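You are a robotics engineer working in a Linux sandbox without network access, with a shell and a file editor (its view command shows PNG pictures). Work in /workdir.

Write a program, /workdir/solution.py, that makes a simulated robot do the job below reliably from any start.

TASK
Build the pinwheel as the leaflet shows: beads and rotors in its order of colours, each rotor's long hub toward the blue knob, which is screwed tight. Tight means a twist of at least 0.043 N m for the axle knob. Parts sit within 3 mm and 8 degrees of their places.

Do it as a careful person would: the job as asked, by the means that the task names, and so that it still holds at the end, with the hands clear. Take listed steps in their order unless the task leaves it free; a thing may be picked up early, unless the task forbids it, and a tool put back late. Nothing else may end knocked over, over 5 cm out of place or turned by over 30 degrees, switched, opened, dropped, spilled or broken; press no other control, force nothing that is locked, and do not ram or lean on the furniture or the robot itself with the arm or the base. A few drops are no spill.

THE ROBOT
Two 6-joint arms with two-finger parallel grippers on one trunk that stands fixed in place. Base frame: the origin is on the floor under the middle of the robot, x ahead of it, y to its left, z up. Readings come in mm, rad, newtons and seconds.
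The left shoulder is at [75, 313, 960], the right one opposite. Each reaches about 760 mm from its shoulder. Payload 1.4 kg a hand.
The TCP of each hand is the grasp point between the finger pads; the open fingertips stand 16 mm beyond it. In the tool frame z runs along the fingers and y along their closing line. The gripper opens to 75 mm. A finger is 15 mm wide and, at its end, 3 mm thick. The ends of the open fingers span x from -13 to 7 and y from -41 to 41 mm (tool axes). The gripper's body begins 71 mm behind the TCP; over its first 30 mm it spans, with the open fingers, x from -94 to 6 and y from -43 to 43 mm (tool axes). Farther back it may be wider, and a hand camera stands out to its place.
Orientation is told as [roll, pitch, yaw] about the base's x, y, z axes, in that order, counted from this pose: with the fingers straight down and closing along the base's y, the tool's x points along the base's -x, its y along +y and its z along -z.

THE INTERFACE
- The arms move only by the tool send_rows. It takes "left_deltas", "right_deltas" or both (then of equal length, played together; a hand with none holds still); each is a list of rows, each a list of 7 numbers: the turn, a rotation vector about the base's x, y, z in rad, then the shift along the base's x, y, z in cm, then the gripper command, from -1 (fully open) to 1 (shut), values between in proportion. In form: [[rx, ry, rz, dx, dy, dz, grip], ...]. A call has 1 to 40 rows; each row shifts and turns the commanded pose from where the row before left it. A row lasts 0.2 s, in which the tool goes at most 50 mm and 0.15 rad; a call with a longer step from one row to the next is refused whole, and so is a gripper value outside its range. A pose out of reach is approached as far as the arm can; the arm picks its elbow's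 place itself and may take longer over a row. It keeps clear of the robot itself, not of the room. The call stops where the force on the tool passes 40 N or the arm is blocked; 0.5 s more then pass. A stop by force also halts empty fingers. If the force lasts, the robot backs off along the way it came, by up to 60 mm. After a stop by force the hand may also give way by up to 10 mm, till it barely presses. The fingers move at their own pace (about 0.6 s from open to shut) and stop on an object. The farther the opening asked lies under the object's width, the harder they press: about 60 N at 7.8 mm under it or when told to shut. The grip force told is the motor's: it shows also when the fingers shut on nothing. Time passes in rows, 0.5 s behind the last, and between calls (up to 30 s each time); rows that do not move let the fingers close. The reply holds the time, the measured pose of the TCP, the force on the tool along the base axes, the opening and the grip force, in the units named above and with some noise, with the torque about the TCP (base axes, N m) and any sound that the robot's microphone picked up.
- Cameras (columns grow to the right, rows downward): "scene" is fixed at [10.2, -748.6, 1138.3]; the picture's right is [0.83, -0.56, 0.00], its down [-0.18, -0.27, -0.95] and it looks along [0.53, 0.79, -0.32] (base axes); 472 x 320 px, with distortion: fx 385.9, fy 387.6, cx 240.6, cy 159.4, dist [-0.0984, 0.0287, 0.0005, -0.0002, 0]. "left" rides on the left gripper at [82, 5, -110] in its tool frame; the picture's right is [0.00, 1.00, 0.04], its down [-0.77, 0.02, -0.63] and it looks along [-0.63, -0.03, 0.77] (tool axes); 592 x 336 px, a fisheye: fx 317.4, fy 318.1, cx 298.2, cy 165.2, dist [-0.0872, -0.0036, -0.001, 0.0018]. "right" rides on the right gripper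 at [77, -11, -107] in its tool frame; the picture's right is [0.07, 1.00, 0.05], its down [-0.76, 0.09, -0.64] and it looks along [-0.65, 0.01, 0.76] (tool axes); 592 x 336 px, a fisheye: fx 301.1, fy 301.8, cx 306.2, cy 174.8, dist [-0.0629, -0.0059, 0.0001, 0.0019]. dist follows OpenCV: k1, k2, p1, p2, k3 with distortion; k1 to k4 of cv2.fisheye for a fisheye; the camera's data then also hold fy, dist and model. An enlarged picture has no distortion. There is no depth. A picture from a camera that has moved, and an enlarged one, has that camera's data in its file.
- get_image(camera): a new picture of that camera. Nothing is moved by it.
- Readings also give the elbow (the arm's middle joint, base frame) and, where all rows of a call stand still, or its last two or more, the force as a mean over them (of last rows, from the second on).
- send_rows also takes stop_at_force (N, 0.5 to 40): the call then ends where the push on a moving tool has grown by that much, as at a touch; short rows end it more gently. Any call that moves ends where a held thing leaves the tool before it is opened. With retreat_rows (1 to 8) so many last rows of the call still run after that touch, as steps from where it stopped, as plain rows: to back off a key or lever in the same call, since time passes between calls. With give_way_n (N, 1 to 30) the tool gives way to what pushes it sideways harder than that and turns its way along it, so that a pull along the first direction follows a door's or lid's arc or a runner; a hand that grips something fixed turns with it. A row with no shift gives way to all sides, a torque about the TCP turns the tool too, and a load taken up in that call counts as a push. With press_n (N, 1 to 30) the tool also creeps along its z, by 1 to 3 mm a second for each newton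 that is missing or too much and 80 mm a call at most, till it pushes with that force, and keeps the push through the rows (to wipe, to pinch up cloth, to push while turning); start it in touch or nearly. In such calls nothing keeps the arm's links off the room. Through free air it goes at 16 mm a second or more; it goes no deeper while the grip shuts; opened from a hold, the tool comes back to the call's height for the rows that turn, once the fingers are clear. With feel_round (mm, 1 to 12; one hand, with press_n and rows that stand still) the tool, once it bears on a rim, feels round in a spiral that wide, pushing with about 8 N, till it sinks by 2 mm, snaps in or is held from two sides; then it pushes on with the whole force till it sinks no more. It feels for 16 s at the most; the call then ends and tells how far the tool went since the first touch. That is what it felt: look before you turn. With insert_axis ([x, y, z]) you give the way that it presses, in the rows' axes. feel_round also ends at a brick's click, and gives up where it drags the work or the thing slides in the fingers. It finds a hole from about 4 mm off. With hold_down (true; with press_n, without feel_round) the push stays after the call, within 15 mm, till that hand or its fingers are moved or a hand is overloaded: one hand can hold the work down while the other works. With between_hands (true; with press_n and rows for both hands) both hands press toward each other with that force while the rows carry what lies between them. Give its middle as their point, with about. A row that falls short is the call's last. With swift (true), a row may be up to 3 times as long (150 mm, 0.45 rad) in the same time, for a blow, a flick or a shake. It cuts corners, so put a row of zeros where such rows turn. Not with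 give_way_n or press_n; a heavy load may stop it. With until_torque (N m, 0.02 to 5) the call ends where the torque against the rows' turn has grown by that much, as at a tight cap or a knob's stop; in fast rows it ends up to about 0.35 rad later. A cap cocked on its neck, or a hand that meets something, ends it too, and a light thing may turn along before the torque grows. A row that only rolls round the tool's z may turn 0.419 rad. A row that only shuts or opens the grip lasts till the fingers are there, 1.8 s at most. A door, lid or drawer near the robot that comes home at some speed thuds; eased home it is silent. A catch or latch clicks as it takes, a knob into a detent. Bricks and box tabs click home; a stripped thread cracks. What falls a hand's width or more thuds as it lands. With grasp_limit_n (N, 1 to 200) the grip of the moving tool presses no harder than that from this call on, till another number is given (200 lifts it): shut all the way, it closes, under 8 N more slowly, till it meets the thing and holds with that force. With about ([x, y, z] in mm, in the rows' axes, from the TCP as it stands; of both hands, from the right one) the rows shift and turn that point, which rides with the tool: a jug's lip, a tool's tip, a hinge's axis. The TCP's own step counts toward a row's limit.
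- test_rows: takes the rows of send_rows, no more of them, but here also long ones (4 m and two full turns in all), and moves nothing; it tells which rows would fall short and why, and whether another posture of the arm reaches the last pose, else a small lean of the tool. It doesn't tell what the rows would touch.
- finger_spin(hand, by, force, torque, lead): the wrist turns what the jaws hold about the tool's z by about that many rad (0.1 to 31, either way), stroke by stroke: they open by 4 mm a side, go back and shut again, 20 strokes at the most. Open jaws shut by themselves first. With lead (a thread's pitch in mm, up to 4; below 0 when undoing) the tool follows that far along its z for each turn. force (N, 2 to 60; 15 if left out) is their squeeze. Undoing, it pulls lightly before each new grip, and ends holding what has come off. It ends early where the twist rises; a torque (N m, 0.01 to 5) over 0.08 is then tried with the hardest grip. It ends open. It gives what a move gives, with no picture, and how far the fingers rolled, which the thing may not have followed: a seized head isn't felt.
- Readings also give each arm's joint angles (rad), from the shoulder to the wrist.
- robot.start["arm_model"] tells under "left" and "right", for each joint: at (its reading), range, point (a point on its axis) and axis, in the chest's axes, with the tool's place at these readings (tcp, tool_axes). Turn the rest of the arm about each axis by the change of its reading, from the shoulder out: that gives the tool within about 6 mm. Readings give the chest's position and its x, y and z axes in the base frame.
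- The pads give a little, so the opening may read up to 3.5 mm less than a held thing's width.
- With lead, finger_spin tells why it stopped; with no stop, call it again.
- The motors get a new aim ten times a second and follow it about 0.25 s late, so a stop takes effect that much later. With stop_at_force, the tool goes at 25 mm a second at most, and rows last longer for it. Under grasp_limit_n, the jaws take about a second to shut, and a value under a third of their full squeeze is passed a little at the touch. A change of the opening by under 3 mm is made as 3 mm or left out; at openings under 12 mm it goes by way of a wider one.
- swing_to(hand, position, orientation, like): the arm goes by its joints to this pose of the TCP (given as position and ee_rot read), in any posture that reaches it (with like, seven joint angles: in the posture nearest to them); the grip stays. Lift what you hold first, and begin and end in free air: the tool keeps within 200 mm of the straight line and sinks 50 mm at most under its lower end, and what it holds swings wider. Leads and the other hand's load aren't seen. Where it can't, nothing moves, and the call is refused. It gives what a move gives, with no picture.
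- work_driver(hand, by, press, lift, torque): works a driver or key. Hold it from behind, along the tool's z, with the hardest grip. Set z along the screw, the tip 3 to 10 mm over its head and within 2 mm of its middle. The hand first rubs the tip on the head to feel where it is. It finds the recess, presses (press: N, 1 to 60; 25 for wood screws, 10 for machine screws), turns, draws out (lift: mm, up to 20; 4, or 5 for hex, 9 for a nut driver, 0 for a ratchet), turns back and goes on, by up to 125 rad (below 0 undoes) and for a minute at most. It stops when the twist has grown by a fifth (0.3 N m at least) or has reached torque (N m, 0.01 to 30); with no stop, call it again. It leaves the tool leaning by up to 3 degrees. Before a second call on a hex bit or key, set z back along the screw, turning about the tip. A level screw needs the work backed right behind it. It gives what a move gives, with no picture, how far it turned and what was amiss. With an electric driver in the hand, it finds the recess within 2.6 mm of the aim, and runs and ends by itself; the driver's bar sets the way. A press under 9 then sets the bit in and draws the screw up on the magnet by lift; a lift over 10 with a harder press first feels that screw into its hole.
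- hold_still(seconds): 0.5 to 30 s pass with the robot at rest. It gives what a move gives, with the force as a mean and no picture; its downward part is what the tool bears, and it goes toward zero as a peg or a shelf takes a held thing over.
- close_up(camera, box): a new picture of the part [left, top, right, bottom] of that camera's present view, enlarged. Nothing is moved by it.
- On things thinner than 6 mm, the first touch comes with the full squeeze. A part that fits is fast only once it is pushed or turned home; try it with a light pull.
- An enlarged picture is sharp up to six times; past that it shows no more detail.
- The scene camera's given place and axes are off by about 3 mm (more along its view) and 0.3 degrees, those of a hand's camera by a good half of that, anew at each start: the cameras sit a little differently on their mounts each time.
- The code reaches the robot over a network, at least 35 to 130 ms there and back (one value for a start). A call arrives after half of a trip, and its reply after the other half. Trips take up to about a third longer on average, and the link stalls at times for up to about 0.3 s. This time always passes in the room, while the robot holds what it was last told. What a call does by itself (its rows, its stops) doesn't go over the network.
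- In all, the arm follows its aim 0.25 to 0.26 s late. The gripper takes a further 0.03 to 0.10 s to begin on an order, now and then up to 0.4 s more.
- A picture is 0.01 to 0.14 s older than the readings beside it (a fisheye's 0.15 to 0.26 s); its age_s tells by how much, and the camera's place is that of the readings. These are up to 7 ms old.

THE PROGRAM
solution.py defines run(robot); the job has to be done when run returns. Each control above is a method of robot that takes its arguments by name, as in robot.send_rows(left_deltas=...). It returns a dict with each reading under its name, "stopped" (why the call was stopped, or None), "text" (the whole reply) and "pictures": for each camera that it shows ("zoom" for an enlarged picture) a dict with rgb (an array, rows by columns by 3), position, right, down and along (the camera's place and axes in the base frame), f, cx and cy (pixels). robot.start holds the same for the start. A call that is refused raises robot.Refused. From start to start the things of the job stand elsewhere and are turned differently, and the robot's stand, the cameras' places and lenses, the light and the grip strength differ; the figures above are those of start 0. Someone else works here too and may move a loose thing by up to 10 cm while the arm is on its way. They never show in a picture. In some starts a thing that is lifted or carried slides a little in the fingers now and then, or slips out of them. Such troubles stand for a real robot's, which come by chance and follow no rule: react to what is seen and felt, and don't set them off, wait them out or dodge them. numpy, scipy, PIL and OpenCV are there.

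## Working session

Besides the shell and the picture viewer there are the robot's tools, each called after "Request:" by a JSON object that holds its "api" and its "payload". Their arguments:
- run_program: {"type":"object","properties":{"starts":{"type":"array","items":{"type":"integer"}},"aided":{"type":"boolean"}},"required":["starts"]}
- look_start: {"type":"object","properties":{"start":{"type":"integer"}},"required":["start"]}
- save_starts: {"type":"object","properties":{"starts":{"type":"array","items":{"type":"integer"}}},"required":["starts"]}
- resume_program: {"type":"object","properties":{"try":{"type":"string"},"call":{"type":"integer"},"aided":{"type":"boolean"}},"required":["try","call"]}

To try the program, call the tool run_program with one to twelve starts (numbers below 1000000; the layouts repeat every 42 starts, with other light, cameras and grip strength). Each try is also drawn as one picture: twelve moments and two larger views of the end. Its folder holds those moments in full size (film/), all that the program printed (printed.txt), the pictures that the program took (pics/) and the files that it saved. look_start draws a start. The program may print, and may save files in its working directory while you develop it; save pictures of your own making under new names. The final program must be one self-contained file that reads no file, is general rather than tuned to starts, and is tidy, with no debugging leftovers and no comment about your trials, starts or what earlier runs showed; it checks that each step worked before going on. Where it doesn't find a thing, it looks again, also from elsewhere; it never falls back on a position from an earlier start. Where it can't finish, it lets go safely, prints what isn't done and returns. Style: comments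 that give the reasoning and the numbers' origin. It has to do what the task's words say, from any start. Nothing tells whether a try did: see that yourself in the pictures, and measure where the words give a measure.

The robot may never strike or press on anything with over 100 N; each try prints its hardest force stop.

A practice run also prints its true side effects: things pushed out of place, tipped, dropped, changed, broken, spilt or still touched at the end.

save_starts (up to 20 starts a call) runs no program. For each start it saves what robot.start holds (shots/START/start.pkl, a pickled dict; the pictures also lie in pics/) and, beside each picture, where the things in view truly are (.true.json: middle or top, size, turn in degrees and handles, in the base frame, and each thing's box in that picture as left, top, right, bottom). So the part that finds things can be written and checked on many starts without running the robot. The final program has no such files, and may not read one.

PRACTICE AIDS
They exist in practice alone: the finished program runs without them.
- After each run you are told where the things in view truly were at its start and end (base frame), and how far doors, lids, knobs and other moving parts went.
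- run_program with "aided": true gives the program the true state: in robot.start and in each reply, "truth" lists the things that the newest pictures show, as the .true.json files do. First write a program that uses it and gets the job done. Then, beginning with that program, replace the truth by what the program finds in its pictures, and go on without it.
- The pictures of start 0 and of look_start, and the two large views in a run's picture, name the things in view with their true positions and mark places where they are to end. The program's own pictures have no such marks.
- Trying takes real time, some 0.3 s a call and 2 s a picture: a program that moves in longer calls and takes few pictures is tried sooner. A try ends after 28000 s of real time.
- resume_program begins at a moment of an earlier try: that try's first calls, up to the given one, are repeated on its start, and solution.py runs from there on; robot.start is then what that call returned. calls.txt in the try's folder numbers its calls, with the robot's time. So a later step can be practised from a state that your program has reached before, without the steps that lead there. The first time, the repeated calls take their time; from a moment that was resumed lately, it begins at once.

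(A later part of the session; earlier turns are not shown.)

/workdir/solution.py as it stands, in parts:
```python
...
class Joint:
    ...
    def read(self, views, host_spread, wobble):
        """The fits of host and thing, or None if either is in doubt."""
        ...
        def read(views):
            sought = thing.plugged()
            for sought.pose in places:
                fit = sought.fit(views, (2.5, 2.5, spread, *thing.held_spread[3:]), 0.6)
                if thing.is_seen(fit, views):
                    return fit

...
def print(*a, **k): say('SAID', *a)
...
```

```bash
cd /workdir; cat tools/build.py; sed -n 1,66p src/e_arm.py; sed -n 1,128p src/g_calibrate.py; python tools/build.py; awk 'length>130' solution.py | wc -l; awk 'length>120' solution.py | wc -l; grep -n -i "start [0-9]\|trial\|earlier\|debug\|TODO\|\brun[s]\b" solution.py | grep "#\|\"\"\"" ; head -30 solution.py; python tools/build.py hooks full
```

```text
"""build.py [dev files... | checkpoint.bin]: solution.py = src/*.py + dev files"""
import sys,glob,base64
s=''.join(open(f).read() for f in sorted(glob.glob('/workdir/src/*.py')))
for d in sys.argv[1:]:
    if d.endswith('.bin'): s+='\nBLOB = base64.b64decode(%r)\n'%base64.b64encode(open(d,'rb').read())
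    elif '=' in d: s+='\n'+d+'\n'
    else: s+='\n\n'+open(f'/workdir/dev/{d}.py').read()
compile(s,'solution.py','exec'); open('/workdir/solution.py','w').write(s); print(s.count('\n'),'lines')


# ---------------------------------------------------------------- an arm
# Link lengths and joint ranges are those of robot.start["arm_model"]. The joints here are the
# turn of the base, three pitches, and the wrist's swing and roll, counted alike for both arms.

LOW = np.array([-2.5, -1.535, 0.3, -1.535, -1.535, -2.059])
HIGH = np.array([2.5, 2.059, 3.054, 1.535, 1.535, 2.059])
SHOULDER, UPPER_ARM, FOREARM, KNUCKLE = (20, 0, 40.9), (0, 0, 264), (245, 0, 60), (74, 0, 0)
TOOL = Pose(rot(Y, np.pi / 2), (166.2, 0, -44.1))   # in the frame of the roll joint

# Measured with the cameras, per joint: how far a link bends under its load (rad per N m), the
# play of the gears, and how far friction keeps the motor behind its aim (rad).
SAG = np.array([0, 0.55, 1.1, 4.5, 14, 0]) / 1000
PLAY = np.array([2.6, 1, 0, 0.7, 1.3, 1]) / 1000
LAG = np.array([0.7, 3.5, 3.5, 14, 11, 11]) / 1000
STIFFNESS = np.array([400, 350, 500, 10.5, 10.5, 10.5])     # N m per rad between aim and motor, from the force readings
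MOST_LAG = 12   # mm; a free tool rests up to 9 mm off its aim

# The finger on the +y side, from its pad outwards, as measured with the other hand's camera.
FINGER = np.array([(6.5, 0, 16), (-6, 0, 16), (6.5, 3, 16), (-6, 3, 16), (6.5, 22, -49), (6.5, 0, -66), (6.5, 22, -66),
                   (-75, 0, -52), (-75, 22, -52), (-92, 0, -66), (-92, 22, -66)])

FELL_SHORT = "it fell short"


def links(q):
    """Frames of the upper arm, forearm, knuckle and tool, from the arm's base."""
    q = np.asarray(q, float)
    upper = Pose(rot(Z, q[..., 0])) @ Pose(rot(Y, q[..., 1]), SHOULDER)
    fore = upper @ Pose(rot(Y, q[..., 2] - np.pi / 2), UPPER_ARM)
    knuckle = fore @ Pose(rot(Y, q[..., 3]), FOREARM)
    return upper, fore, knuckle, knuckle @ Pose(rot(Z, q[..., 4]) @ rot(X, q[..., 5]), KNUCKLE) @ TOOL


def joints_for(tool):
    """The inverse of links, with the elbow up; out of reach, the elbow comes out straight."""
    wrist = tool @ TOOL.inv()
    yaw = heading(wrist.p)
    wrist = Pose(rot(Z, -yaw)) @ wrist
    pitch = np.arctan2(-wrist.x[..., 2], wrist.x[..., 0])
    r = wrist.p[..., 0] - SHOULDER[0] - KNUCKLE[0] * np.cos(pitch)
    z = wrist.p[..., 2] - SHOULDER[2] + KNUCKLE[0] * np.sin(pitch)
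    a, b = norm(UPPER_ARM), norm(FOREARM)
    bend = np.arccos(np.clip((r * r + z * z - a * a - b * b) / (2 * a * b), -1, 1))
    shoulder = np.arctan2(r, z) - np.arctan2(b * np.sin(bend), a + b * np.cos(bend))
    elbow = bend + np.arctan2(FOREARM[2], FOREARM[0])
    return np.stack([yaw, shoulder, elbow, wrap(pitch - shoulder - elbow + np.pi / 2),
                     np.arcsin(np.clip(wrist.x[..., 1], -1, 1)), np.arctan2(-wrist.z[..., 1], wrist.y[..., 1])], -1)


def sag(q):
    """How far the arm's own weight bends each joint; masses (kg) are estimates for such an arm."""
    upper, fore, knuckle, tool = links(q)
    wrist = knuckle(KNUCKLE)
    masses = (1.47, (upper.p + fore.p) / 2), (0.98, (fore.p + knuckle.p) / 2), (0.87, knuckle((64, 0, 0))), \
        (0.6, tool((-44, 0, -85)))
    axes = (upper.p, upper.y), (fore.p, upper.y), (knuckle.p, upper.y), (wrist, knuckle.z)
    load = np.zeros(np.shape(q))
    for j, (point, axis) in enumerate(axes):
        load[..., j + 1] = sum(dot(np.cross(at - point, -9.81e-3 * mass * Z), axis) for mass, at in masses[j:])
    return SAG * load


def rod(a, b, radius, n):
    return np.c_[np.linspace(a, b, n), np.linspace(*np.broadcast_to(radius, 2), n)]


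# ---------------------------------------------------------------- calibration
# The hands are read some degrees and up to 30 mm off, and the fits leave half a millimetre.
# So both cameras first look at the foot from many postures. That gives each arm's errors, the
# foot's place and the kit's scale, all in one frame in which the table is level.

class Calibration:
    # What is expected beforehand. Per arm: shift and turn of its base, the same of its camera's
    # mount, zero errors of five joints. Then the foot's place, its turn and the kit's scale.
    ARM = [10, 8, 3, 0.015, 0.015, 0.02, 1.5, 1.5, 2, 0.004, 0.004, 0.004, 0.03, 0.03, 0.05, 0.05, 0.05]
    PRIOR = np.array(ARM + ARM + [50, 50, 30, 0.2, 0.03])

    def __init__(self, room, foot):
        self.room, self.foot, self.first = room, foot, foot.pose
        self.x, self.doubt = np.zeros(len(self.PRIOR)), np.eye(len(self.PRIOR))
        self.sights = []    # each a view and the foot's pose in its camera's frame, at scale 1

    def adopt(self, x):
        x = x * self.PRIOR
        self.room.left.set_errors(x[:17])
        self.room.right.set_errors(x[17:34])
        self.foot.pose = self.first.stepped(np.r_[x[34:37], 0, 0, x[37]])
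        Thing.scale = 1 + x[38]
        self.room.table = self.foot.pose.p[2] - Foot.height * Thing.scale

    def sights_by(self, arm):
        return [sight for sight in self.sights if sight[0].arm is arm]

    def expected(self, views):
        arm = views[0].arm
        camera = arm.tool(arm.true(np.array([v.read for v in views]), np.array([v.slack for v in views]))) @ arm.mount
        seen = camera.inv() @ self.foot.pose
        return Pose(seen.R, seen.p / Thing.scale)

    def misfit(self, x):
        self.adopt(x)
        misses = []
        for arm in self.room.arms:
            mine = self.sights_by(arm)
            if mine:
                seen = Pose([s[1].R for s in mine], [s[1].p for s in mine])
                misses.append(self.expected([s[0] for s in mine]).step_to(seen) / [0.5, 0.5, 0.6, 0.003, 0.003, 0.002])
        return np.vstack(misses)

    def add(self, view, pose):
        seen = view.pose.inv() @ squared_with(pose, self.foot.pose)
        self.sights.append((view, Pose(seen.R, seen.p / Thing.scale)))
        result = least_squares(lambda x: np.r_[self.misfit(x).ravel(), x], self.x, loss="soft_l1", f_scale=2, max_nfev=12)
        self.x, self.doubt = result.x, np.linalg.inv(result.jac.T @ result.jac)
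        self.adopt(self.x)

    def sight(self, arm):
        """Looks for the foot as widely as the doubt that is left calls for."""
        guesses = []
        for x in [*RANDOM.multivariate_normal(self.x, self.doubt, 20), self.x]:
            self.adopt(x)
            guesses.append((arm.pose @ arm.mount).inv() @ self.foot.pose)
        spread = np.std([Pose().step_to(guesses[-1].inv() @ g) for g in guesses], 0) + [1, 1, 1, 0.005, 0.005, 0.005]
        view = self.room.picture(arm, self.foot.points(), [self.foot], 8 + 2.5 * spread[:3].max())
        guess = self.foot.pose
        if spread[:3].max() > 6:
            guess = Pose(guess.R, [*foot_places(view, self.room.table), guess.p][0])
        fit = fit_foot(view, [guess], np.minimum(spread, [6, 6, 12, 0.06, 0.06, 0.06]))
        if fit:
            self.add(view, fit.pose)

    def tour(self, arm, count, stride, margin):
        """Sights from postures as unlike those so far as the room allows."""
        n = 5000
        ways = direction(RANDOM.uniform(-np.pi, np.pi, n), np.arcsin(RANDOM.uniform(0.45, 1, n)))
        q, _ = self.room.viewpoints(arm, self.foot.points(), ways, RANDOM.uniform(200, 400, n), [self.foot])
        q = q[norm(q - arm.q) < max(stride, np.percentile(norm(q - arm.q), 3))]
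        q = q[self.room.gauge(arm)(q) > margin]
        visited = [arm.true(view.read, view.slack) for view, _ in self.sights_by(arm)]
        stops = []
        for _ in range(min(count, len(q))):
            stops.append(q[norm(q[:, None] - np.array(visited + stops)).min(1).argmax()])
        while stops:
            if self.room.go_to_first(arm, [stops.pop(int(norm(stops - arm.q).argmin()))], margin) is not None:
                self.sight(arm)


def squared_with(pose, other):
    """The pose of a square thing, turned by whole quarters to agree best with the other."""
    return max((pose @ Pose(rot(Z, k * np.pi / 2)) for k in range(4)), key=lambda p: p.x @ other.x)


def foot_places(view, table):
    """Where the foot may be, on that part of the table where both arms can work."""
    foot = Foot(Pose())
    found = Map([view], (200, -400), (800, 400), 4).matches(foot.marks(), foot.turns, table)
    return [(pose @ foot.resting()).p for score, pose in found if score > 0.3]


def fit_foot(view, guesses, spread):
    fit = max((Foot(guess).fit([view], spread) for guess in guesses), key=lambda f: f.score)
    fit = Foot(fit.pose).fit([view], [2, 2, 4, 0.02, 0.02, 0.02])
    # A true fit lays over 80 % of the outline on edges, a false one under 60 %.
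    return fit if fit.share > 0.72 and fit.count > 40 else None


def feet_in_sight(room, arm, table):
    """Close-ups from where the camera is, each with what may be the foot's pose."""
    for place in foot_places(room.picture(arm, without=room.things), table)[:3]:
        view = room.picture(arm, place + drum(95, -30, 0), room.things)
        fit = fit_foot(view, [Pose(rot(Z, turn * DEG), place) for turn in range(0, 90, 15)], [8, 8, 20, 0.07, 0.07, 0.1])
        if fit and angle_between(fit.pose.z, Z) < 10 * DEG:
            yield view, fit.pose


def foot_sights(room, arm):
    """Nothing is known of the table yet, so the arm stays high."""
    for yaw, pitch in ((35, 1.5), (25, 1.3), (50, 1.5), (10, 1.5), (45, 1.2), (65, 1.3), (-10, 1.3)):
        room.make_way(arm)
        room.go(arm, np.array([-arm.outward * yaw * DEG, 0.1, 1.4, pitch, 0, 0]))
        # Any likely height will do to lay out the picture; the fit finds the distance from the size.
        yield from feet_in_sight(room, arm, arm.stand.p[2] - 180)


def find_foot(room):
    """A sight by each camera. Uncalibrated, they agree within 45 mm if both are of the foot."""
    for left in foot_sights(room, room.left):
        for right in foot_sights(room, room.right):
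            if norm(left[1].p - right[1].p) < 80:
                return left, right
    raise Trouble("the foot wasn't found")

2317 lines
4
22
297:# An outline is a list of edges. An edge is (pieces, seen, cue): pieces are short runs of five
360:    """The change of parameters that lays most pieces on edges: random trials, narrowed round
703:    """The axle block; its axle runs along x."""
1952:    TRIAL = 12 * DEG    # enough to take up the give of wrist and pinwheel
import copy
import itertools
import time

import cv2
import numpy as np
from scipy import ndimage
from scipy.optimize import least_squares
from scipy.spatial import ConvexHull
from scipy.spatial.distance import cdist
from scipy.spatial.transform import Rotation

X, Y, Z = np.eye(3)
DEG = np.pi / 180
RANDOM = np.random.default_rng(0)


class Trouble(Exception):
    """A step didn't work; the message says which."""


class NoWay(Trouble):
    """The planners found nothing."""


class Lost(Trouble):
    """The part isn't where it was believed to be."""


class Fallen(Trouble):
2489 lines
```

Request:
{"api": "run_program", "payload": {"starts": [297,299,300,301,302,303,304,305,306,307,308,309]}}

```text
start 297: the simulator could not run this start; take another

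start 299: the simulator could not run this start; take another

start 300: the simulator could not run this start; take another

start 301: the simulator could not run this start; take another

start 302: the simulator could not run this start; take another

start 303: the simulator could not run this start; take another

start 304: the simulator could not run this start; take another

start 305: the simulator could not run this start; take another

start 306: the simulator could not run this start; take another

start 307: the simulator could not run this start; take another

start 308: the simulator could not run this start; take another

start 309: the simulator could not run this start; take another
```

```bash
cd /workdir; df -h /workdir /tmp | cat; du -sh runs; ls runs | tail -14; ls -la runs/061* 2>/dev/null | head -20; python -c "import ast;ast.parse(open('solution.py').read());print('parses')"; free -g | head -2
```

```text
Filesystem      Size  Used Avail Use% Mounted on
/dev/vda        252G   19G   64G  23% /
/dev/vda        252G   19G   64G  23% /
17G	runs
060_start296
060_start298
061_start297
061_start299
061_start300
061_start301
061_start302
061_start303
061_start304
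061_start305
061_start306
061_start307
061_start308
061_start309
runs/061_start297:
total 10160
drwxr-xr-x   4 agent agent   4096 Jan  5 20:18 .
drwxr-xr-x 206 agent agent  12288 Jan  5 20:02 ..
drwxr-xr-x   2 agent agent  20480 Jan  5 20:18 .link
-rw-r--r--   1 agent agent   5113 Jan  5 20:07 cp_s0.bin
-rw-r--r--   1 agent agent   5116 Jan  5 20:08 cp_s1.bin
-rw-r--r--   1 agent agent   5188 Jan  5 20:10 cp_s2.bin
-rw-r--r--   1 agent agent   5275 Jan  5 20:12 cp_s3.bin
-rw-r--r--   1 agent agent   5231 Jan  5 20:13 cp_s4.bin
-rw-r--r--   1 agent agent   5292 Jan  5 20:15 cp_s5.bin
-rw-r--r--   1 agent agent   5132 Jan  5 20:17 cp_s6.bin
-rw-r--r--   1 agent agent  40771 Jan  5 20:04 f0067_Leaflet.jpg
-rw-r--r--   1 agent agent  42152 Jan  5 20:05 f0067_StickTray.jpg
-rw-r--r--   1 agent agent  42838 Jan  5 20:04 f0069_Leaflet.jpg
-rw-r--r--   1 agent agent  43903 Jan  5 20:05 f0069_StickTray.jpg
-rw-r--r--   1 agent agent  41839 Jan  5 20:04 f0071_Leaflet.jpg
-rw-r--r--   1 agent agent  43310 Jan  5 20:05 f0071_StickTray.jpg
-rw-r--r--   1 agent agent  46279 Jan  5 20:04 f0073_Leaflet.jpg
-rw-r--r--   1 agent agent  48201 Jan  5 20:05 f0073_StickTray.jpg
parses
               total        used        free      shared  buff/cache   available
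Mem:               3           0           3           0           0           3
```

```bash
cd /workdir/runs; for d in 061_start*; do echo "$d $(ls $d | wc -l) files; last: $(tail -n1 $d/log.txt 2>/dev/null | cut -c1-90) @ $(stat -c %y $d/log.txt 2>/dev/null | cut -c12-19)"; done; ls 061_start297 | grep -v "jpg\|bin"; tail -n 5 061_start297/printed.txt 2>/dev/null
```

```text
061_start297 157 files; last: [418  912] picked orange rotor right [ 5.3  0.  27.9] [-0.4  0.  -0.9] w 16.8 18.9 cost 2. @ 20:18:14
061_start299 158 files; last: [464 1041] CHECKPOINT s7 @ 20:18:32
061_start300 163 files; last: [482 1025]   measured host [ 0.1  0.4 -0.5] [-0.3 -0.2  0.1] grasp [ 1.2 -0.1  0.3] [0.2 0 @ 20:18:35
061_start301 183 files; last: [466  955] picked orange rotor right [ 5.1 -0.  29.4] [-0.4 -0.  -0.9] w 17.8 18.9 cost 3. @ 20:17:44
061_start302 169 files; last: [461 1017] CHECKPOINT s6 @ 20:18:32
061_start303 176 files; last: [449  934]   stick along [7.8 3.8 6.9] 0.6666666666666666 @ 20:18:13
061_start304 129 files; last: [396  877]   glance [-0.1 -0.4 -0.7] believed [-0.9 -0.5 -2. ] @ 20:18:07
061_start305 158 files; last: [423  942] picked white rotor right [ 3.5 -0.  29.7] [-0.3 -0.  -0.9] w 17.4 19.5 cost 2.4 @ 20:18:23
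061_start306 152 files; last: [429  888]   deep [  0.6   1.4 -18.1] believed [  0.9   0.8 -18.1] @ 20:18:20
061_start307 159 files; last: [447  942] picked white rotor left [ 3.5 -0.  30.8] [-0.2  0.  -1. ] w 17.0 18.8 cost 2.4 @ 20:18:02
061_start308 160 files; last: [423  910]   measured host [ 0.1 -0.2 -0.7] [ 0.3 -0.1 -0. ] grasp [ 1.9 -1.4  0.3] [-0.2  @ 20:18:28
061_start309 157 files; last: [439  912]   deep [ -1.9  -2.  -18.3] believed [ -2.   -0.6 -18.3] @ 20:18:22
log.txt
pics
printed.txt
solution.py
```

Request:
{"api": "run_program", "payload": {"starts": [339,341,342,343,344,345,346,347,348,349,350,351]}}

```text
start 339: the program ran to its end; ended at 1689 s after 681 calls; force stops 0; side effects: none; picture: runs/062_start339/film.png
truly, at the start (base frame, mm): pinwheel foot middle [527.0, -79.0, 762.0], turned -138.0 degrees; square stick middle [484.0, 90.0, 765.0], turned -75.0 degrees; axle block middle [452.0, 151.0, 768.0], turned -109.0 degrees; pinwheel rotor middle [591.0, -259.0, 764.0], turned -129.0 degrees; large bead middle [580.0, 345.0, 761.0], turned 14.0 degrees; pinwheel rotor middle [509.0, -400.0, 764.0], turned -56.0 degrees; large bead middle [445.0, 261.0, 766.0], turned 139.0 degrees; pinwheel rotor middle [451.0, -252.0, 764.0], turned 21.0 degrees; large bead middle [359.0, 352.0, 761.0], turned 72.0 degrees; axle spacer middle [336.0, 220.0, 756.0], turned -6.0 degrees; axle spacer middle [369.0, 117.0, 756.0], turned 68.0 degrees; axle knob middle [594.0, -391.0, 758.0], turned -38.0 degrees; stick parts tray middle [452.0, 178.0, 757.0], turned -70.0 degrees; rotor tray middle [555.0, -328.0, 754.0], turned -80.0 degrees
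truly, at the end (base frame, mm): pinwheel foot middle [527.0, -79.0, 762.0], turned -138.0 degrees; square stick middle [527.0, -80.0, 843.0], turned 42.0 degrees; axle block middle [489.0, -116.0, 927.0], turned -47.0 degrees; pinwheel rotor middle [501.0, -104.0, 931.0], turned -65.0 degrees; large bead middle [527.0, -80.0, 848.0], turned -46.0 degrees; pinwheel rotor middle [483.0, -121.0, 929.0], turned 136.0 degrees; large bead middle [527.0, -80.0, 819.0], turned 150.0 degrees; pinwheel rotor middle [464.0, -138.0, 928.0], turned 130.0 degrees; large bead middle [527.0, -79.0, 791.0], turned 54.0 degrees; axle spacer middle [452.0, -149.0, 927.0], turned -50.0 degrees; axle knob middle [444.0, -157.0, 927.0], turned 143.0 degrees; rotor tray middle [555.0, -328.0, 754.0], turned -80.0 degrees; stick parts tray middle [452.0, 178.0, 757.0], turned -70.0 degrees
[680 1683] SAID The pinwheel is built and its knob is tight.

start 341: the program ran to its end; ended at 1794 s after 769 calls; force stops 0; side effects: none; picture: runs/062_start341/film.png
truly, at the start (base frame, mm): pinwheel foot middle [485.0, 85.0, 751.0], turned -21.0 degrees; square stick middle [477.0, 258.0, 753.0], turned -81.0 degrees; axle block middle [476.0, 310.0, 755.0], turned -80.0 degrees; pinwheel rotor middle [562.0, -120.0, 754.0], turned -2.0 degrees; large bead middle [541.0, 414.0, 755.0], turned -31.0 degrees; pinwheel rotor middle [446.0, -262.0, 754.0], turned -19.0 degrees; large bead middle [348.0, 496.0, 750.0], turned 144.0 degrees; pinwheel rotor middle [414.0, -131.0, 754.0], turned -108.0 degrees; large bead middle [428.0, 506.0, 750.0], turned 77.0 degrees; axle spacer middle [383.0, 347.0, 745.0], turned -131.0 degrees; axle spacer middle [395.0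, 279.0, 745.0], turned -42.0 degrees; axle knob middle [745.0, -259.0, 743.0], turned -21.0 degrees; stick parts tray middle [465.0, 334.0, 746.0], turned -80.0 degrees; rotor tray middle [537.0, -202.0, 744.0], turned -76.0 degrees
truly, at the end (base frame, mm): pinwheel foot middle [484.0, 85.0, 751.0], turned -21.0 degrees; square stick middle [485.0, 83.0, 833.0], turned 69.0 degrees; axle block middle [467.0, 34.0, 918.0], turned -21.0 degrees; pinwheel rotor middle [473.0, 49.0, 921.0], turned 160.0 degrees; large bead middle [485.0, 83.0, 838.0], turned -65.0 degrees; pinwheel rotor middle [464.0, 26.0, 919.0], turned -17.0 degrees; large bead middle [484.0, 84.0, 809.0], turned 25.0 degrees; pinwheel rotor middle [455.0, 3.0, 918.0], turned -23.0 degrees; large bead middle [485.0, 84.0, 781.0], turned 67.0 degrees; axle spacer middle [449.0, -13.0, 917.0], turned 131.0 degrees; axle knob middle [445.0, -23.0, 917.0], turned -16.0 degrees; stick parts tray middle [466.0, 334.0, 746.0], turned -79.0 degrees; rotor tray middle [537.0, -202.0, 744.0], turned -76.0 degrees
[768 1786] SAID The pinwheel is built and its knob is tight.

start 342: the program ran to its end; ended at 1843 s after 757 calls; force stops 0; side effects: none; picture: runs/062_start342/film.png
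truly, at the start (base frame, mm): pinwheel foot middle [553.0, -158.0, 747.0], turned -84.0 degrees; square stick middle [528.0, 5.0, 747.0], turned 97.0 degrees; axle block middle [505.0, 89.0, 751.0], turned -66.0 degrees; pinwheel rotor middle [515.0, -352.0, 749.0], turned 35.0 degrees; large bead middle [690.0, 176.0, 746.0], turned -150.0 degrees; pinwheel rotor middle [385.0, -504.0, 749.0], turned -55.0 degrees; large bead middle [552.0, 285.0, 746.0], turned -25.0 degrees; pinwheel rotor middle [373.0, -317.0, 749.0], turned 144.0 degrees; large bead middle [421.0, 297.0, 746.0], turned 3.0 degrees; axle spacer middle [503.0, 37.0, 741.0], turned 50.0 degrees; axle spacer middle [373.0, 98.0, 736.0], turned 180.0 degrees; axle knob middle [570.0, -444.0, 743.0], turned -75.0 degrees; stick parts tray middle [519.0, 107.0, 742.0], turned -93.0 degrees; rotor tray middle [464.0, -415.0, 739.0], turned -92.0 degrees
truly, at the end (base frame, mm): pinwheel foot middle [549.0, -158.0, 747.0], turned -84.0 degrees; square stick middle [548.0, -159.0, 830.0], turned 96.0 degrees; axle block middle [495.0, -165.0, 916.0], turned -84.0 degrees; pinwheel rotor middle [511.0, -164.0, 920.0], turned 93.0 degrees; large bead middle [548.0, -159.0, 835.0], turned -131.0 degrees; pinwheel rotor middle [486.0, -166.0, 918.0], turned -82.0 degrees; large bead middle [548.0, -158.0, 806.0], turned -129.0 degrees; pinwheel rotor middle [461.0, -169.0, 917.0], turned -82.0 degrees; large bead middle [549.0, -158.0, 777.0], turned -151.0 degrees; axle spacer middle [444.0, -170.0, 916.0], turned 125.0 degrees; axle knob middle [433.0, -171.0, 916.0], turned 135.0 degrees; rotor tray middle [464.0, -415.0, 739.0], turned -92.0 degrees; stick parts tray middle [519.0, 107.0,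 742.0], turned -93.0 degrees
[756 1834] SAID The pinwheel is built and its knob is tight.

start 343: the program ran to its end; ended at 1989 s after 799 calls; force stops 0; side effects: none; picture: runs/062_start343/film.png
truly, at the start (base frame, mm): pinwheel foot middle [587.0, -46.0, 756.0], turned -60.0 degrees; square stick middle [462.0, 116.0, 757.0], turned 88.0 degrees; axle block middle [464.0, 168.0, 762.0], turned -81.0 degrees; pinwheel rotor middle [586.0, -267.0, 758.0], turned 19.0 degrees; large bead middle [601.0, 277.0, 755.0], turned 150.0 degrees; pinwheel rotor middle [459.0, -364.0, 758.0], turned 104.0 degrees; large bead middle [433.0, 272.0, 761.0], turned 114.0 degrees; pinwheel rotor middle [447.0, -234.0, 758.0], turned -113.0 degrees; large bead middle [298.0, 187.0, 755.0], turned 136.0 degrees; axle spacer middle [316.0, 118.0, 745.0], turned -30.0 degrees; axle spacer middle [350.0, 114.0, 751.0], turned 31.0 degrees; axle knob middle [650.0, -360.0, 753.0], turned -129.0 degrees; rotor tray middle [540.0, -310.0, 749.0], turned -91.0 degrees; stick parts tray middle [454.0, 191.0, 752.0], turned -81.0 degrees
truly, at the end (base frame, mm): pinwheel foot middle [586.0, -45.0, 756.0], turned -61.0 degrees; square stick middle [585.0, -46.0, 837.0], turned 29.0 degrees; axle block middle [540.0, -72.0, 921.0], turned -61.0 degrees; pinwheel rotor middle [554.0, -64.0, 924.0], turned -60.0 degrees; large bead middle [585.0, -47.0, 842.0], turned 119.0 degrees; pinwheel rotor middle [532.0, -76.0, 923.0], turned 145.0 degrees; large bead middle [585.0, -46.0, 814.0], turned 163.0 degrees; pinwheel rotor middle [511.0, -88.0, 922.0], turned -65.0 degrees; large bead middle [586.0, -46.0, 785.0], turned 119.0 degrees;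 axle spacer middle [496.0, -96.0, 921.0], turned 117.0 degrees; axle knob middle [487.0, -101.0, 921.0], turned -79.0 degrees; rotor tray middle [540.0, -310.0, 749.0], turned -91.0 degrees; stick parts tray middle [454.0, 191.0, 752.0], turned -81.0 degrees
[798 1982] SAID The pinwheel is built and its knob is tight.

start 344: the program ran to its end; ended at 1827 s after 750 calls; force stops 0; side effects: none; picture: runs/062_start344/film.png
truly, at the start (base frame, mm): pinwheel foot middle [571.0, -159.0, 758.0], turned -23.0 degrees; square stick middle [462.0, -7.0, 759.0], turned 79.0 degrees; axle block middle [479.0, 72.0, 763.0], turned -92.0 degrees; pinwheel rotor middle [479.0, -412.0, 760.0], turned -60.0 degrees; large bead middle [575.0, 130.0, 763.0], turned -14.0 degrees; pinwheel rotor middle [317.0, -511.0, 760.0], turned 8.0 degrees; large bead middle [510.0, 266.0, 757.0], turned 1.0 degrees; pinwheel rotor middle [358.0, -378.0, 760.0], turned 160.0 degrees; large bead middle [449.0, 280.0, 757.0], turned 55.0 degrees; axle spacer middle [372.0, 46.0, 752.0], turned -123.0 degrees; axle spacer middle [404.0, 171.0, 752.0], turned 37.0 degrees; axle knob middle [506.0, -560.0, 754.0], turned -66.0 degrees; stick parts tray middle [473.0, 97.0, 753.0], turned -92.0 degrees; rotor tray middle [418.0, -443.0, 749.0], turned -103.0 degrees
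truly, at the end (base frame, mm): pinwheel foot middle [571.0, -159.0, 758.0], turned -23.0 degrees; square stick middle [571.0, -161.0, 844.0], turned 67.0 degrees; axle block middle [550.0, -211.0, 933.0], turned -23.0 degrees; pinwheel rotor middle [557.0, -196.0, 936.0], turned 157.0 degrees; large bead middle [571.0, -161.0, 849.0], turned -77.0 degrees; pinwheel rotor middle [547.0, -219.0, 935.0], turned 153.0 degrees; large bead middle [571.0, -160.0, 819.0], turned -129.0 degrees; pinwheel rotor middle [536.0, -243.0, 933.0], turned -23.0 degrees; large bead middle [571.0, -160.0, 789.0], turned -43.0 degrees; axle spacer middle [529.0, -259.0, 932.0], turned 159.0 degrees; axle knob middle [525.0, -270.0, 932.0], turned 158.0 degrees; rotor tray middle [418.0, -443.0, 749.0], turned -103.0 degrees; stick parts tray middle [474.0, 97.0, 753.0], turned -92.0 degrees
[749 1819] SAID The pinwheel is built and its knob is tight.

start 345: the program ran to its end; ended at 2779 s after 1244 calls; force stops 0; side effects: none; picture: runs/062_start345/film.png
truly, at the start (base frame, mm): pinwheel foot middle [560.0, -10.0, 756.0], turned -159.0 degrees; square stick middle [448.0, 166.0, 758.0], turned -96.0 degrees; axle block middle [424.0, 236.0, 760.0], turned -103.0 degrees; pinwheel rotor middle [506.0, -226.0, 758.0], turned 169.0 degrees; large bead middle [520.0, 288.0, 760.0], turned -46.0 degrees; pinwheel rotor middle [400.0, -365.0, 758.0], turned 51.0 degrees; large bead middle [453.0, 340.0, 760.0], turned -61.0 degrees; pinwheel rotor middle [371.0, -236.0, 758.0], turned 64.0 degrees; large bead middle [419.0, 430.0, 755.0], turned -176.0 degrees; axle spacer middle [354.0, 305.0, 750.0], turned -11.0 degrees; axle spacer middle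 [323.0, 210.0, 750.0], turned 165.0 degrees; axle knob middle [522.0, -345.0, 752.0], turned -135.0 degrees; stick parts tray middle [431.0, 252.0, 750.0], turned -88.0 degrees; rotor tray middle [463.0, -279.0, 748.0], turned -77.0 degrees
truly, at the end (base frame, mm): pinwheel foot middle [554.0, -10.0, 756.0], turned -159.0 degrees; square stick middle [553.0, -12.0, 842.0], turned 111.0 degrees; axle block middle [502.0, -33.0, 931.0], turned -69.0 degrees; pinwheel rotor middle [518.0, -27.0, 934.0], turned 112.0 degrees; large bead middle [553.0, -12.0, 847.0], turned -67.0 degrees; pinwheel rotor middle [493.0, -36.0, 932.0], turned -84.0 degrees; large bead middle [553.0, -11.0, 817.0], turned -67.0 degrees; pinwheel rotor middle [469.0, -45.0, 931.0], turned 109.0 degrees; large bead middle [553.0, -11.0, 787.0], turned 156.0 degrees; axle spacer middle [453.0, -52.0, 930.0], turned -47.0 degrees; axle knob middle [442.0, -56.0, 930.0], turned -70.0 degrees; rotor tray middle [463.0, -279.0, 748.0], turned -77.0 degrees; stick parts tray middle [430.0, 251.0, 750.0], turned -88.0 degrees
[177  405] SAID the looks at the wooden stick don't agree; starting that step afresh
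[223  515] SAID the looks at the wooden stick don't agree; starting that step afresh
[1243 2769] SAID The pinwheel is built and its knob is tight.

start 346: the program ran to its end; ended at 2008 s after 801 calls; force stops 0; side effects: none; picture: runs/062_start346/film.png
truly, at the start (base frame, mm): pinwheel foot middle [465.0, -66.0, 763.0], turned -148.0 degrees; square stick middle [401.0, 138.0, 764.0], turned -71.0 degrees; axle block middle [385.0, 205.0, 766.0], turned -71.0 degrees; pinwheel rotor middle [508.0, -251.0, 764.0], turned -41.0 degrees; large bead middle [495.0, 400.0, 762.0], turned 50.0 degrees; pinwheel rotor middle [407.0, -419.0, 764.0], turned 152.0 degrees; large bead middle [373.0, 281.0, 766.0], turned 140.0 degrees; pinwheel rotor middle [366.0, -309.0, 765.0], turned -43.0 degrees; large bead middle [316.0, 401.0, 762.0], turned 54.0 degrees; axle spacer middle [244.0, 237.0, 756.0], turned 156.0 degrees; axle spacer middle [269.0, 160.0, 756.0], turned 2.0 degrees; axle knob middle [658.0, -280.0, 754.0], turned -131.0 degrees; stick parts tray middle [370.0, 228.0, 756.0], turned -71.0 degrees; rotor tray middle [478.0, -320.0, 754.0], turned -78.0 degrees; pinwheel leaflet middle [720.0, 64.0, 879.0], turned -80.0 degrees
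truly, at the end (base frame, mm): pinwheel foot middle [465.0, -66.0, 763.0], turned -148.0 degrees; square stick middle [463.0, -65.0, 848.0], turned -148.0 degrees; axle block middle [434.0, -19.0, 936.0], turned -148.0 degrees; pinwheel rotor middle [442.0, -34.0, 940.0], turned 29.0 degrees; large bead middle [463.0, -65.0, 853.0], turned -24.0 degrees; pinwheel rotor middle [429.0, -12.0, 938.0], turned 35.0 degrees; large bead middle [463.0, -65.0, 823.0], turned 155.0 degrees; pinwheel rotor middle [416.0, 10.0, 937.0], turned 28.0 degrees; large bead middle [464.0, -66.0, 793.0], turned -81.0 degrees; axle spacer middle [452.0, -48.0, 941.0], turned 29.0 degrees; axle spacer middle [406.0, 25.0, 936.0], turned -152.0 degrees; axle knob middle [400.0, 35.0, 936.0], turned 21.0 degrees; rotor tray middle [478.0, -320.0, 754.0], turned -78.0 degrees; stick parts tray middle [370.0, 227.0, 756.0], turned -71.0 degrees
[800 2002] SAID The pinwheel is built and its knob is tight.

start 347: the program ran to its end; ended at 1775 s after 753 calls; force stops 0; side effects: none; picture: runs/062_start347/film.png
truly, at the start (base frame, mm): pinwheel foot middle [475.0, -106.0, 753.0], turned 62.0 degrees; square stick middle [427.0, 45.0, 752.0], turned -78.0 degrees; axle block middle [422.0, 93.0, 756.0], turned 84.0 degrees; pinwheel rotor middle [481.0, -330.0, 755.0], turned 16.0 degrees; large bead middle [535.0, 228.0, 757.0], turned -148.0 degrees; pinwheel rotor middle [397.0, -480.0, 755.0], turned 44.0 degrees; large bead middle [351.0, 294.0, 752.0], turned 135.0 degrees; pinwheel rotor middle [357.0, -355.0, 756.0], turned 112.0 degrees; large bead middle [259.0, 211.0, 752.0], turned -11.0 degrees; axle spacer middle [327.0, 61.0, 746.0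], turned 151.0 degrees; axle spacer middle [394.0, 173.0, 746.0], turned 175.0 degrees; axle knob middle [477.0, -443.0, 749.0], turned 154.0 degrees; rotor tray middle [463.0, -397.0, 745.0], turned -84.0 degrees; stick parts tray middle [435.0, 122.0, 747.0], turned -90.0 degrees
truly, at the end (base frame, mm): pinwheel foot middle [475.0, -106.0, 753.0], turned 62.0 degrees; square stick middle [475.0, -108.0, 837.0], turned -28.0 degrees; axle block middle [451.0, -155.0, 923.0], turned -28.0 degrees; pinwheel rotor middle [459.0, -141.0, 927.0], turned 152.0 degrees; large bead middle [476.0, -108.0, 841.0], turned 106.0 degrees; pinwheel rotor middle [447.0, -164.0, 925.0], turned -30.0 degrees; large bead middle [476.0, -107.0, 812.0], turned 151.0 degrees; pinwheel rotor middle [435.0, -186.0, 924.0], turned -24.0 degrees; large bead middle [475.0, -107.0, 783.0], turned -25.0 degrees; axle spacer middle [427.0, -201.0, 923.0], turned 0.0 degrees; axle knob middle [422.0, -211.0, 923.0], turned 46.0 degrees; rotor tray middle [463.0, -397.0, 745.0], turned -84.0 degrees; stick parts tray middle [435.0, 123.0, 747.0], turned -90.0 degrees
truly, parts that move: brown carton back bottom flap turns from 90 (shut) to 0 (open) degrees: 0 at the start, 0 to 0 on the way, 0 at the end
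[752 1771] SAID The pinwheel is built and its knob is tight.

start 348: the program ran to its end; ended at 1705 s after 724 calls; force stops 0; side effects: none; picture: runs/062_start348/film.png
truly, at the start (base frame, mm): pinwheel foot middle [379.0, -117.0, 753.0], turned 127.0 degrees; square stick middle [407.0, 47.0, 755.0], turned 95.0 degrees; axle block middle [393.0, 108.0, 758.0], turned 94.0 degrees; pinwheel rotor middle [427.0, -400.0, 755.0], turned -137.0 degrees; large bead middle [324.0, 201.0, 757.0], turned 158.0 degrees; pinwheel rotor middle [297.0, -462.0, 755.0], turned 66.0 degrees; large bead middle [249.0, 265.0, 752.0], turned 75.0 degrees; pinwheel rotor middle [301.0, -302.0, 755.0], turned -29.0 degrees; large bead middle [487.0, 150.0, 757.0], turned 48.0 degrees; axle spacer middle [370.0, 194.0, 747.0], turned -43.0 degrees; axle spacer middle [304.0, 114.0, 747.0], turned 119.0 degrees; axle knob middle [520.0, -536.0, 744.0], turned -148.0 degrees; stick parts tray middle [400.0, 125.0, 747.0], turned -92.0 degrees; rotor tray middle [360.0, -403.0, 745.0], turned -97.0 degrees; pinwheel leaflet middle [664.0, -142.0, 870.0], turned -90.0 degrees
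truly, at the end (base frame, mm): pinwheel foot middle [379.0, -117.0, 753.0], turned 127.0 degrees; square stick middle [377.0, -116.0, 835.0], turned -143.0 degrees; axle block middle [345.0, -75.0, 921.0], turned -143.0 degrees; pinwheel rotor middle [355.0, -89.0, 924.0], turned -142.0 degrees; large bead middle [377.0, -116.0, 840.0], turned 167.0 degrees; pinwheel rotor middle [340.0, -69.0, 923.0], turned 35.0 degrees; large bead middle [378.0, -116.0, 811.0], turned 105.0 degrees; pinwheel rotor middle [324.0, -48.0, 921.0], turned -112.0 degrees; large bead middle [379.0, -116.0, 782.0], turned -9.0 degrees; axle spacer middle [365.0, -102.0, 925.0], turned 40.0 degrees; axle spacer middle [314.0, -35.0, 920.0], turned 40.0 degrees; axle knob middle [307.0, -26.0, 920.0], turned -144.0 degrees; rotor tray middle [360.0, -403.0, 745.0], turned -97.0 degrees; stick parts tray middle [401.0, 124.0, 747.0], turned -92.0 degrees
[723 1698] SAID The pinwheel is built and its knob is tight.

start 349: the program ran to its end; ended at 1773 s after 795 calls; force stops 0; side effects: none; picture: runs/062_start349/film.png
truly, at the start (base frame, mm): pinwheel foot middle [459.0, -72.0, 748.0], turned -82.0 degrees; square stick middle [419.0, 102.0, 747.0], turned 93.0 degrees; axle block middle [431.0, 186.0, 751.0], turned 120.0 degrees; pinwheel rotor middle [444.0, -280.0, 750.0], turned 149.0 degrees; large bead middle [586.0, 213.0, 747.0], turned -96.0 degrees; pinwheel rotor middle [299.0, -408.0, 750.0], turned -149.0 degrees; large bead middle [428.0, 388.0, 747.0], turned 94.0 degrees; pinwheel rotor middle [339.0, -225.0, 750.0], turned 61.0 degrees; large bead middle [388.0, 315.0, 751.0], turned -46.0 degrees; axle spacer middle [337.0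, 168.0, 742.0], turned -77.0 degrees; axle spacer middle [282.0, 213.0, 737.0], turned 139.0 degrees; axle knob middle [507.0, -442.0, 744.0], turned -21.0 degrees; rotor tray middle [383.0, -320.0, 740.0], turned -94.0 degrees; stick parts tray middle [431.0, 206.0, 742.0], turned -96.0 degrees; white t-shirt middle [633.0, -600.0, 764.0], its own corners (two of the hem, then the upper outer ends) [[554.0, -596.0, 734.0], [627.0, -595.0, 734.0], [672.0, -702.0, 734.0], [587.0, -518.0, 734.0]], the middle of its top edge [715.0, -631.0, 738.0], 20% lying open
truly, at the end (base frame, mm): pinwheel foot middle [459.0, -72.0, 748.0], turned -82.0 degrees; square stick middle [458.0, -72.0, 829.0], turned 98.0 degrees; axle block middle [406.0, -79.0, 913.0], turned -82.0 degrees; pinwheel rotor middle [422.0, -77.0, 916.0], turned -82.0 degrees; large bead middle [458.0, -72.0, 833.0], turned -157.0 degrees; pinwheel rotor middle [398.0, -80.0, 915.0], turned 95.0 degrees; large bead middle [459.0, -73.0, 805.0], turned -38.0 degrees; pinwheel rotor middle [373.0, -83.0, 913.0], turned 94.0 degrees; large bead middle [459.0, -73.0, 777.0], turned -170.0 degrees; axle spacer middle [357.0, -86.0, 913.0], turned 96.0 degrees; axle knob middle [346.0, -87.0, 913.0], turned 100.0 degrees; rotor tray middle [383.0, -320.0, 740.0], turned -94.0 degrees; stick parts tray middle [431.0, 206.0, 742.0], turned -96.0 degrees
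[794 1766] SAID The pinwheel is built and its knob is tight.

start 350: the program ran to its end; ended at 1779 s after 735 calls; force stops 0; side effects: none; picture: runs/062_start350/film.png
truly, at the start (base frame, mm): pinwheel foot middle [399.0, -72.0, 749.0], turned -38.0 degrees; square stick middle [351.0, 112.0, 751.0], turned 97.0 degrees; axle block middle [349.0, 178.0, 754.0], turned -83.0 degrees; pinwheel rotor middle [453.0, -252.0, 751.0], turned -74.0 degrees; large bead middle [475.0, 372.0, 748.0], turned 7.0 degrees; pinwheel rotor middle [446.0, -387.0, 751.0], turned 130.0 degrees; large bead middle [346.0, 279.0, 753.0], turned -72.0 degrees; pinwheel rotor middle [348.0, -288.0, 751.0], turned 71.0 degrees; large bead middle [309.0, 374.0, 748.0], turned 105.0 degrees; axle spacer middle [223.0, 254.0, 743.0], turned 26.0 degrees; axle spacer middle [270.0, 128.0, 743.0], turned 100.0 degrees; axle knob middle [537.0, -370.0, 745.0], turned -121.0 degrees; stick parts tray middle [339.0, 203.0, 743.0], turned -83.0 degrees; rotor tray middle [423.0, -315.0, 741.0], turned -76.0 degrees; pinwheel leaflet middle [685.0, 27.0, 866.0], turned -76.0 degrees
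truly, at the end (base frame, mm): pinwheel foot middle [396.0, -70.0, 749.0], turned -37.0 degrees; square stick middle [395.0, -71.0, 833.0], turned 53.0 degrees; axle block middle [363.0, -114.0, 921.0], turned -37.0 degrees; pinwheel rotor middle [374.0, -100.0, 925.0], turned -33.0 degrees; large bead middle [397.0, -72.0, 838.0], turned -82.0 degrees; pinwheel rotor middle [358.0, -121.0, 923.0], turned 147.0 degrees; large bead middle [396.0, -71.0, 809.0], turned -35.0 degrees; pinwheel rotor middle [342.0, -142.0, 922.0], turned 141.0 degrees; large bead middle [396.0, -70.0, 779.0], turned -17.0 degrees; axle spacer middle [384.0, -87.0, 926.0], turned 143.0 degrees; axle spacer middle [332.0, -156.0, 921.0], turned 167.0 degrees; axle knob middle [325.0, -165.0, 921.0], turned -36.0 degrees; rotor tray middle [423.0, -315.0, 741.0], turned -76.0 degrees; stick parts tray middle [339.0, 203.0, 743.0], turned -83.0 degrees
[734 1772] SAID The pinwheel is built and its knob is tight.

start 351: the program ran to its end; ended at 1826 s after 774 calls; force stops 0; side effects: none; picture: runs/062_start351/film.png
truly, at the start (base frame, mm): pinwheel foot middle [451.0, -118.0, 746.0], turned -157.0 degrees; square stick middle [388.0, 49.0, 748.0], turned 84.0 degrees; axle block middle [390.0, 115.0, 750.0], turned -97.0 degrees; pinwheel rotor middle [380.0, -338.0, 748.0], turned -16.0 degrees; large bead middle [586.0, 217.0, 745.0], turned -57.0 degrees; pinwheel rotor middle [274.0, -443.0, 748.0], turned 32.0 degrees; large bead middle [433.0, 300.0, 745.0], turned -41.0 degrees; pinwheel rotor middle [260.0, -323.0, 748.0], turned -168.0 degrees; large bead middle [352.0, 324.0, 745.0], turned 86.0 degrees; axle spacer middle [320.0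, 83.0, 740.0], turned -155.0 degrees; axle spacer middle [324.0, 206.0, 740.0], turned -85.0 degrees; axle knob middle [478.0, -448.0, 742.0], turned 28.0 degrees; rotor tray middle [345.0, -394.0, 738.0], turned -87.0 degrees; stick parts tray middle [387.0, 139.0, 740.0], turned -97.0 degrees
truly, at the end (base frame, mm): pinwheel foot middle [449.0, -115.0, 746.0], turned -158.0 degrees; square stick middle [448.0, -114.0, 831.0], turned 22.0 degrees; axle block middle [426.0, -65.0, 919.0], turned -158.0 degrees; pinwheel rotor middle [432.0, -80.0, 922.0], turned -160.0 degrees; large bead middle [447.0, -114.0, 836.0], turned -132.0 degrees; pinwheel rotor middle [422.0, -56.0, 921.0], turned -161.0 degrees; large bead middle [448.0, -114.0, 806.0], turned -72.0 degrees; pinwheel rotor middle [412.0, -33.0, 919.0], turned 20.0 degrees; large bead middle [449.0, -115.0, 777.0], turned -35.0 degrees; axle spacer middle [406.0, -17.0, 918.0], turned 19.0 degrees; axle spacer middle [438.0, -96.0, 923.0], turned 50.0 degrees; axle knob middle [402.0, -6.0, 918.0], turned 169.0 degrees; rotor tray middle [345.0, -394.0, 738.0], turned -87.0 degrees; stick parts tray middle [386.0, 139.0, 740.0], turned -97.0 degrees
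[773 1820] SAID The pinwheel is built and its knob is tight.
```

```bash
cd /workdir/runs; grep -v "stroke\|resistance\|STOPPED" 062_start345/log.txt | cut -c1-125 | sed -n '1,62p'; awk '/CHECKPOINT/{s=$NF} /measured/{c[s]++} END{for(k in c) printf "%s:%d ", k,c[k]}' 062_start345/log.txt; grep calibrated 059_start261/log.txt 058_start219/log.txt; cat ../tools/stat.py | head -30
```

```text
[ 62  154] calibrated 1.0343
[139  331] [None, 'green', 'white', 'orange', 'brown', 'yellow', 'orange', 'white', 'green', 'yellow', 'blue']
[139  331] CHECKPOINT s0
[150  351] picked wooden stick left [ 11.6   0.  116.6] [-1.  0.  0.] w 11.0 11.9 cost 2.8
[159  373]   stick along [-0.4 -2.4 -7.9] 0.9615384615384616
[167  387]   stick along [-7.8 -6.5 -6.3] 0.8837209302325582
[177  405] SAID the looks at the wooden stick don't agree; starting that step afresh
[195  461] picked wooden stick left [11.9 -0.  88.8] [-1.   0.  -0.2] w 11.0 11.9 cost 1.9
[204  482]   stick along [-5.4 -6.2 -9.4] 0.92
[212  494]   stick along [5.  5.4 5.4] 0.8333333333333334
[223  515] SAID the looks at the wooden stick don't agree; starting that step afresh
[235  559]   stick along [-0.3  3.7  7.2] 1.0
[245  579] picked wooden stick left [12.1  0.  90.3] [-0.9 -0.  -0.3] w 11.0 11.9 cost 1.7
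[267  632]   measured host [ 0.3 -2.  -0.1] [-0.1 -0.  -0. ] grasp [ 3.   0.3 -0.7] [1.8 0.7 0.6]
[275  640]   glance [ 0.1 -2.1 -1.2] believed [-0.1 -0.7 -2.6]
[275  640]      stir
[278  648]   glance [-1.1 -0.1 -0.5] believed [-2.1  0.6 -1.2]
[285  660]   measured host [-0.1  1.1  0.5] [ 0.1 -0.  -0.1] grasp [-1.1  0.5  0. ] [-0.2 -0.6  0.4]
[293  668]   glance [-2.3 -0.9 -1.6] believed [-0.4  0.  -2.3]
[307  709]   push 2:69.2 3:69.6 4:69.4 5:69.2 6:69.2 7:70.5 8:69.8 0:70.0
[319  732] TEXT right hand out of reach, approached as far as the arm can: row 23 (row 23: the arm would meet the other arm; 
[321  735] TEXT right hand out of reach, approached as far as the arm can: row 4 (row 4: the arm would meet the other arm; sh
[334  756]   measured host [ 1.7 -0.4  0.2] [-0.  -0.1 -0. ] grasp [-0.6 -1.2  0.9] [ 0.1  0.2 -0.3]
[342  764]   glance [-2.5 -0.2 -1.1] believed [-0.7  0.8 -1.8]
[342  764]      stir
[345  772]   glance [-5.8  3.6 -0. ] believed [-4.3  4.2 -0.2]
[352  785]   measured host [-1.3  0.2 -0.9] [-0.1 -0.   0. ] grasp [ 3.6  4.1 -1. ] [ 0.4  1.3 -1. ]
[361  794]   glance [ 0.2 -6.  -2.8] believed [ 1.2 -2.  -3.8]
[361  794]      stir
[364  802]   glance [-1.   0.5 -2. ] believed [-1.8  2.8 -2.3]
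[378  847]   push 2:68.8 3:68.7 4:69.1 5:68.9 6:69.1 7:69.1 8:68.9 0:68.9
[385  860]   measured host [-0.4  0.   0. ] [-0.   0.1 -0. ] grasp [-2.6 -1.3  3.4] [-0.4 -0.9  1. ]
[394  870]   glance [-1.8  2.7 -1. ] believed [-1.7  2.8 -1.2]
[394  870]      stir
[397  878]   glance [-3.  -2.  -1.9] believed [-2.  -0.6 -2.9]
[405  892]   measured host [3.5 3.1 0.7] [ 0.1 -0.2  0.3] grasp [1.9 3.1 3.2] [-0.2 -0.7  0.7]
[413  900]   glance [-2.8  1.7 -1.3] believed [-1.   0.9 -1.8]
[413  900]      stir
[416  908]   glance [-3.6  1.8 -4.6] believed [-2.1  0.4 -4.5]
[430  949]   push 2:67.2 3:66.8 4:66.9 5:67.2 6:67.5 7:67.6 8:66.9 0:68.2
[438  963]   stick along [0.8 4.6 5.2] 0.9230769230769231
[438  963]   measured host [ 0.1 -2.2 -0.3] [-0.1  0.1 -0.3] grasp [-4.4 -4.7 -2.7] [ 0.3  0.8 -0.8]
[447  972]   glance [-1.1  0.8 -1. ] believed [-0.9 -0.4 -1.8]
[447  972]      stir
[450  980]   glance [-1.3  0.8 -1.1] believed [-1.7 -0.6 -1.4]
[464 1023]   push 2:69.8 3:70.0 4:70.6 5:70.0 6:70.3 7:70.9 8:70.0 0:70.1
[474 1037]   measured host [-1.8  1.   0.5] [0.1 0.  0. ] grasp [ 0.4  1.  -2.4] [-0.1 -0.6  0.3]
[482 1044]   glance [-0.9 -0.9 -2. ] believed [-0.3 -0.8 -1.7]
[496 1085]   push 2:69.9 3:70.1 4:70.1 5:70.4 6:70.7 7:71.2 8:71.0 0:70.3
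[503 1098]   stick along [-2.  -5.2 -5.7] 0.8709677419354839
[503 1098]   measured host [-1.8  0.  -0.6] [ 0.1 -0.1  0.1] grasp [0.8 5.1 2.7] [-0.1  0.2  0.2]
[512 1108]   glance [ 0.3  0.7 -1.1] believed [-0.1  0.1 -1.2]
[526 1149]   push 2:71.1 3:71.2 4:71.7 5:70.7 6:71.3 7:71.1 8:71.1 0:70.6
[546 1205]   measured host [ 1.  -2.7  0.1] [-0.1  0.2 -0.2] grasp [ 0.5 -7.6 -4.8] [-0.5  0.7 -0.6]
[555 1214]   glance [-1.  -0.7 -1.5] believed [-0.5 -0.  -1.3]
[570 1252]   push 2:69.5 3:69.8 4:69.1 5:69.7 6:69.6 7:70.4 7:47.2 7:46.8 8:46.9 0:46.9
[576 1266]   inspected wooden stick 25.6 [  4.2  -3.7 -25.6] want 24.5
[576 1266] CHECKPOINT s1
[587 1284] picked green bead left [-9.6 -0.  22.1] [ 0.8  0.  -0.7] w 32.0 33.9 cost 3.6
[597 1309]   measured host [ 4.4 -0.8 -1.6] [-0.3  0.  -0. ] grasp [-2.1  4.7  2.4] [-0.1  0.1  0.1]
[605 1317]   glance [1.3 2.  0.8] believed [4.8 1.4 2.6]
[605 1317]      stir
s6:1 s7:1 s8:1 s9:1 s0:10 s1:3 s10:4 s2:1 s3:1 s4:1 s5:1 059_start261/log.txt:[ 59  153] calibrated 1.0335
058_start219/log.txt:[ 61  161] calibrated 1.0303
import sys,re,glob
for d in sorted(sum([glob.glob(f'/workdir/runs/{a}*') for a in sys.argv[1:]],[])):
    try: t=open(d+'/log.txt').read()
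    except: continue
    out=[]
    for part in t.split('CHECKPOINT')[1:]:
        p=re.findall(r'picked \w+ (\w+) (\w)',part)
        out.append('%s%s m%d s%d p%d'%(p[-1][0][:2] if p else '--',''.join(x[1].upper() for x in p),part.count('measured'),part.count('stir'),part.count('push')))
    print(d.split('/')[-1],' | '.join(o.replace(' s0','').replace(' p0','') for o in out))
```

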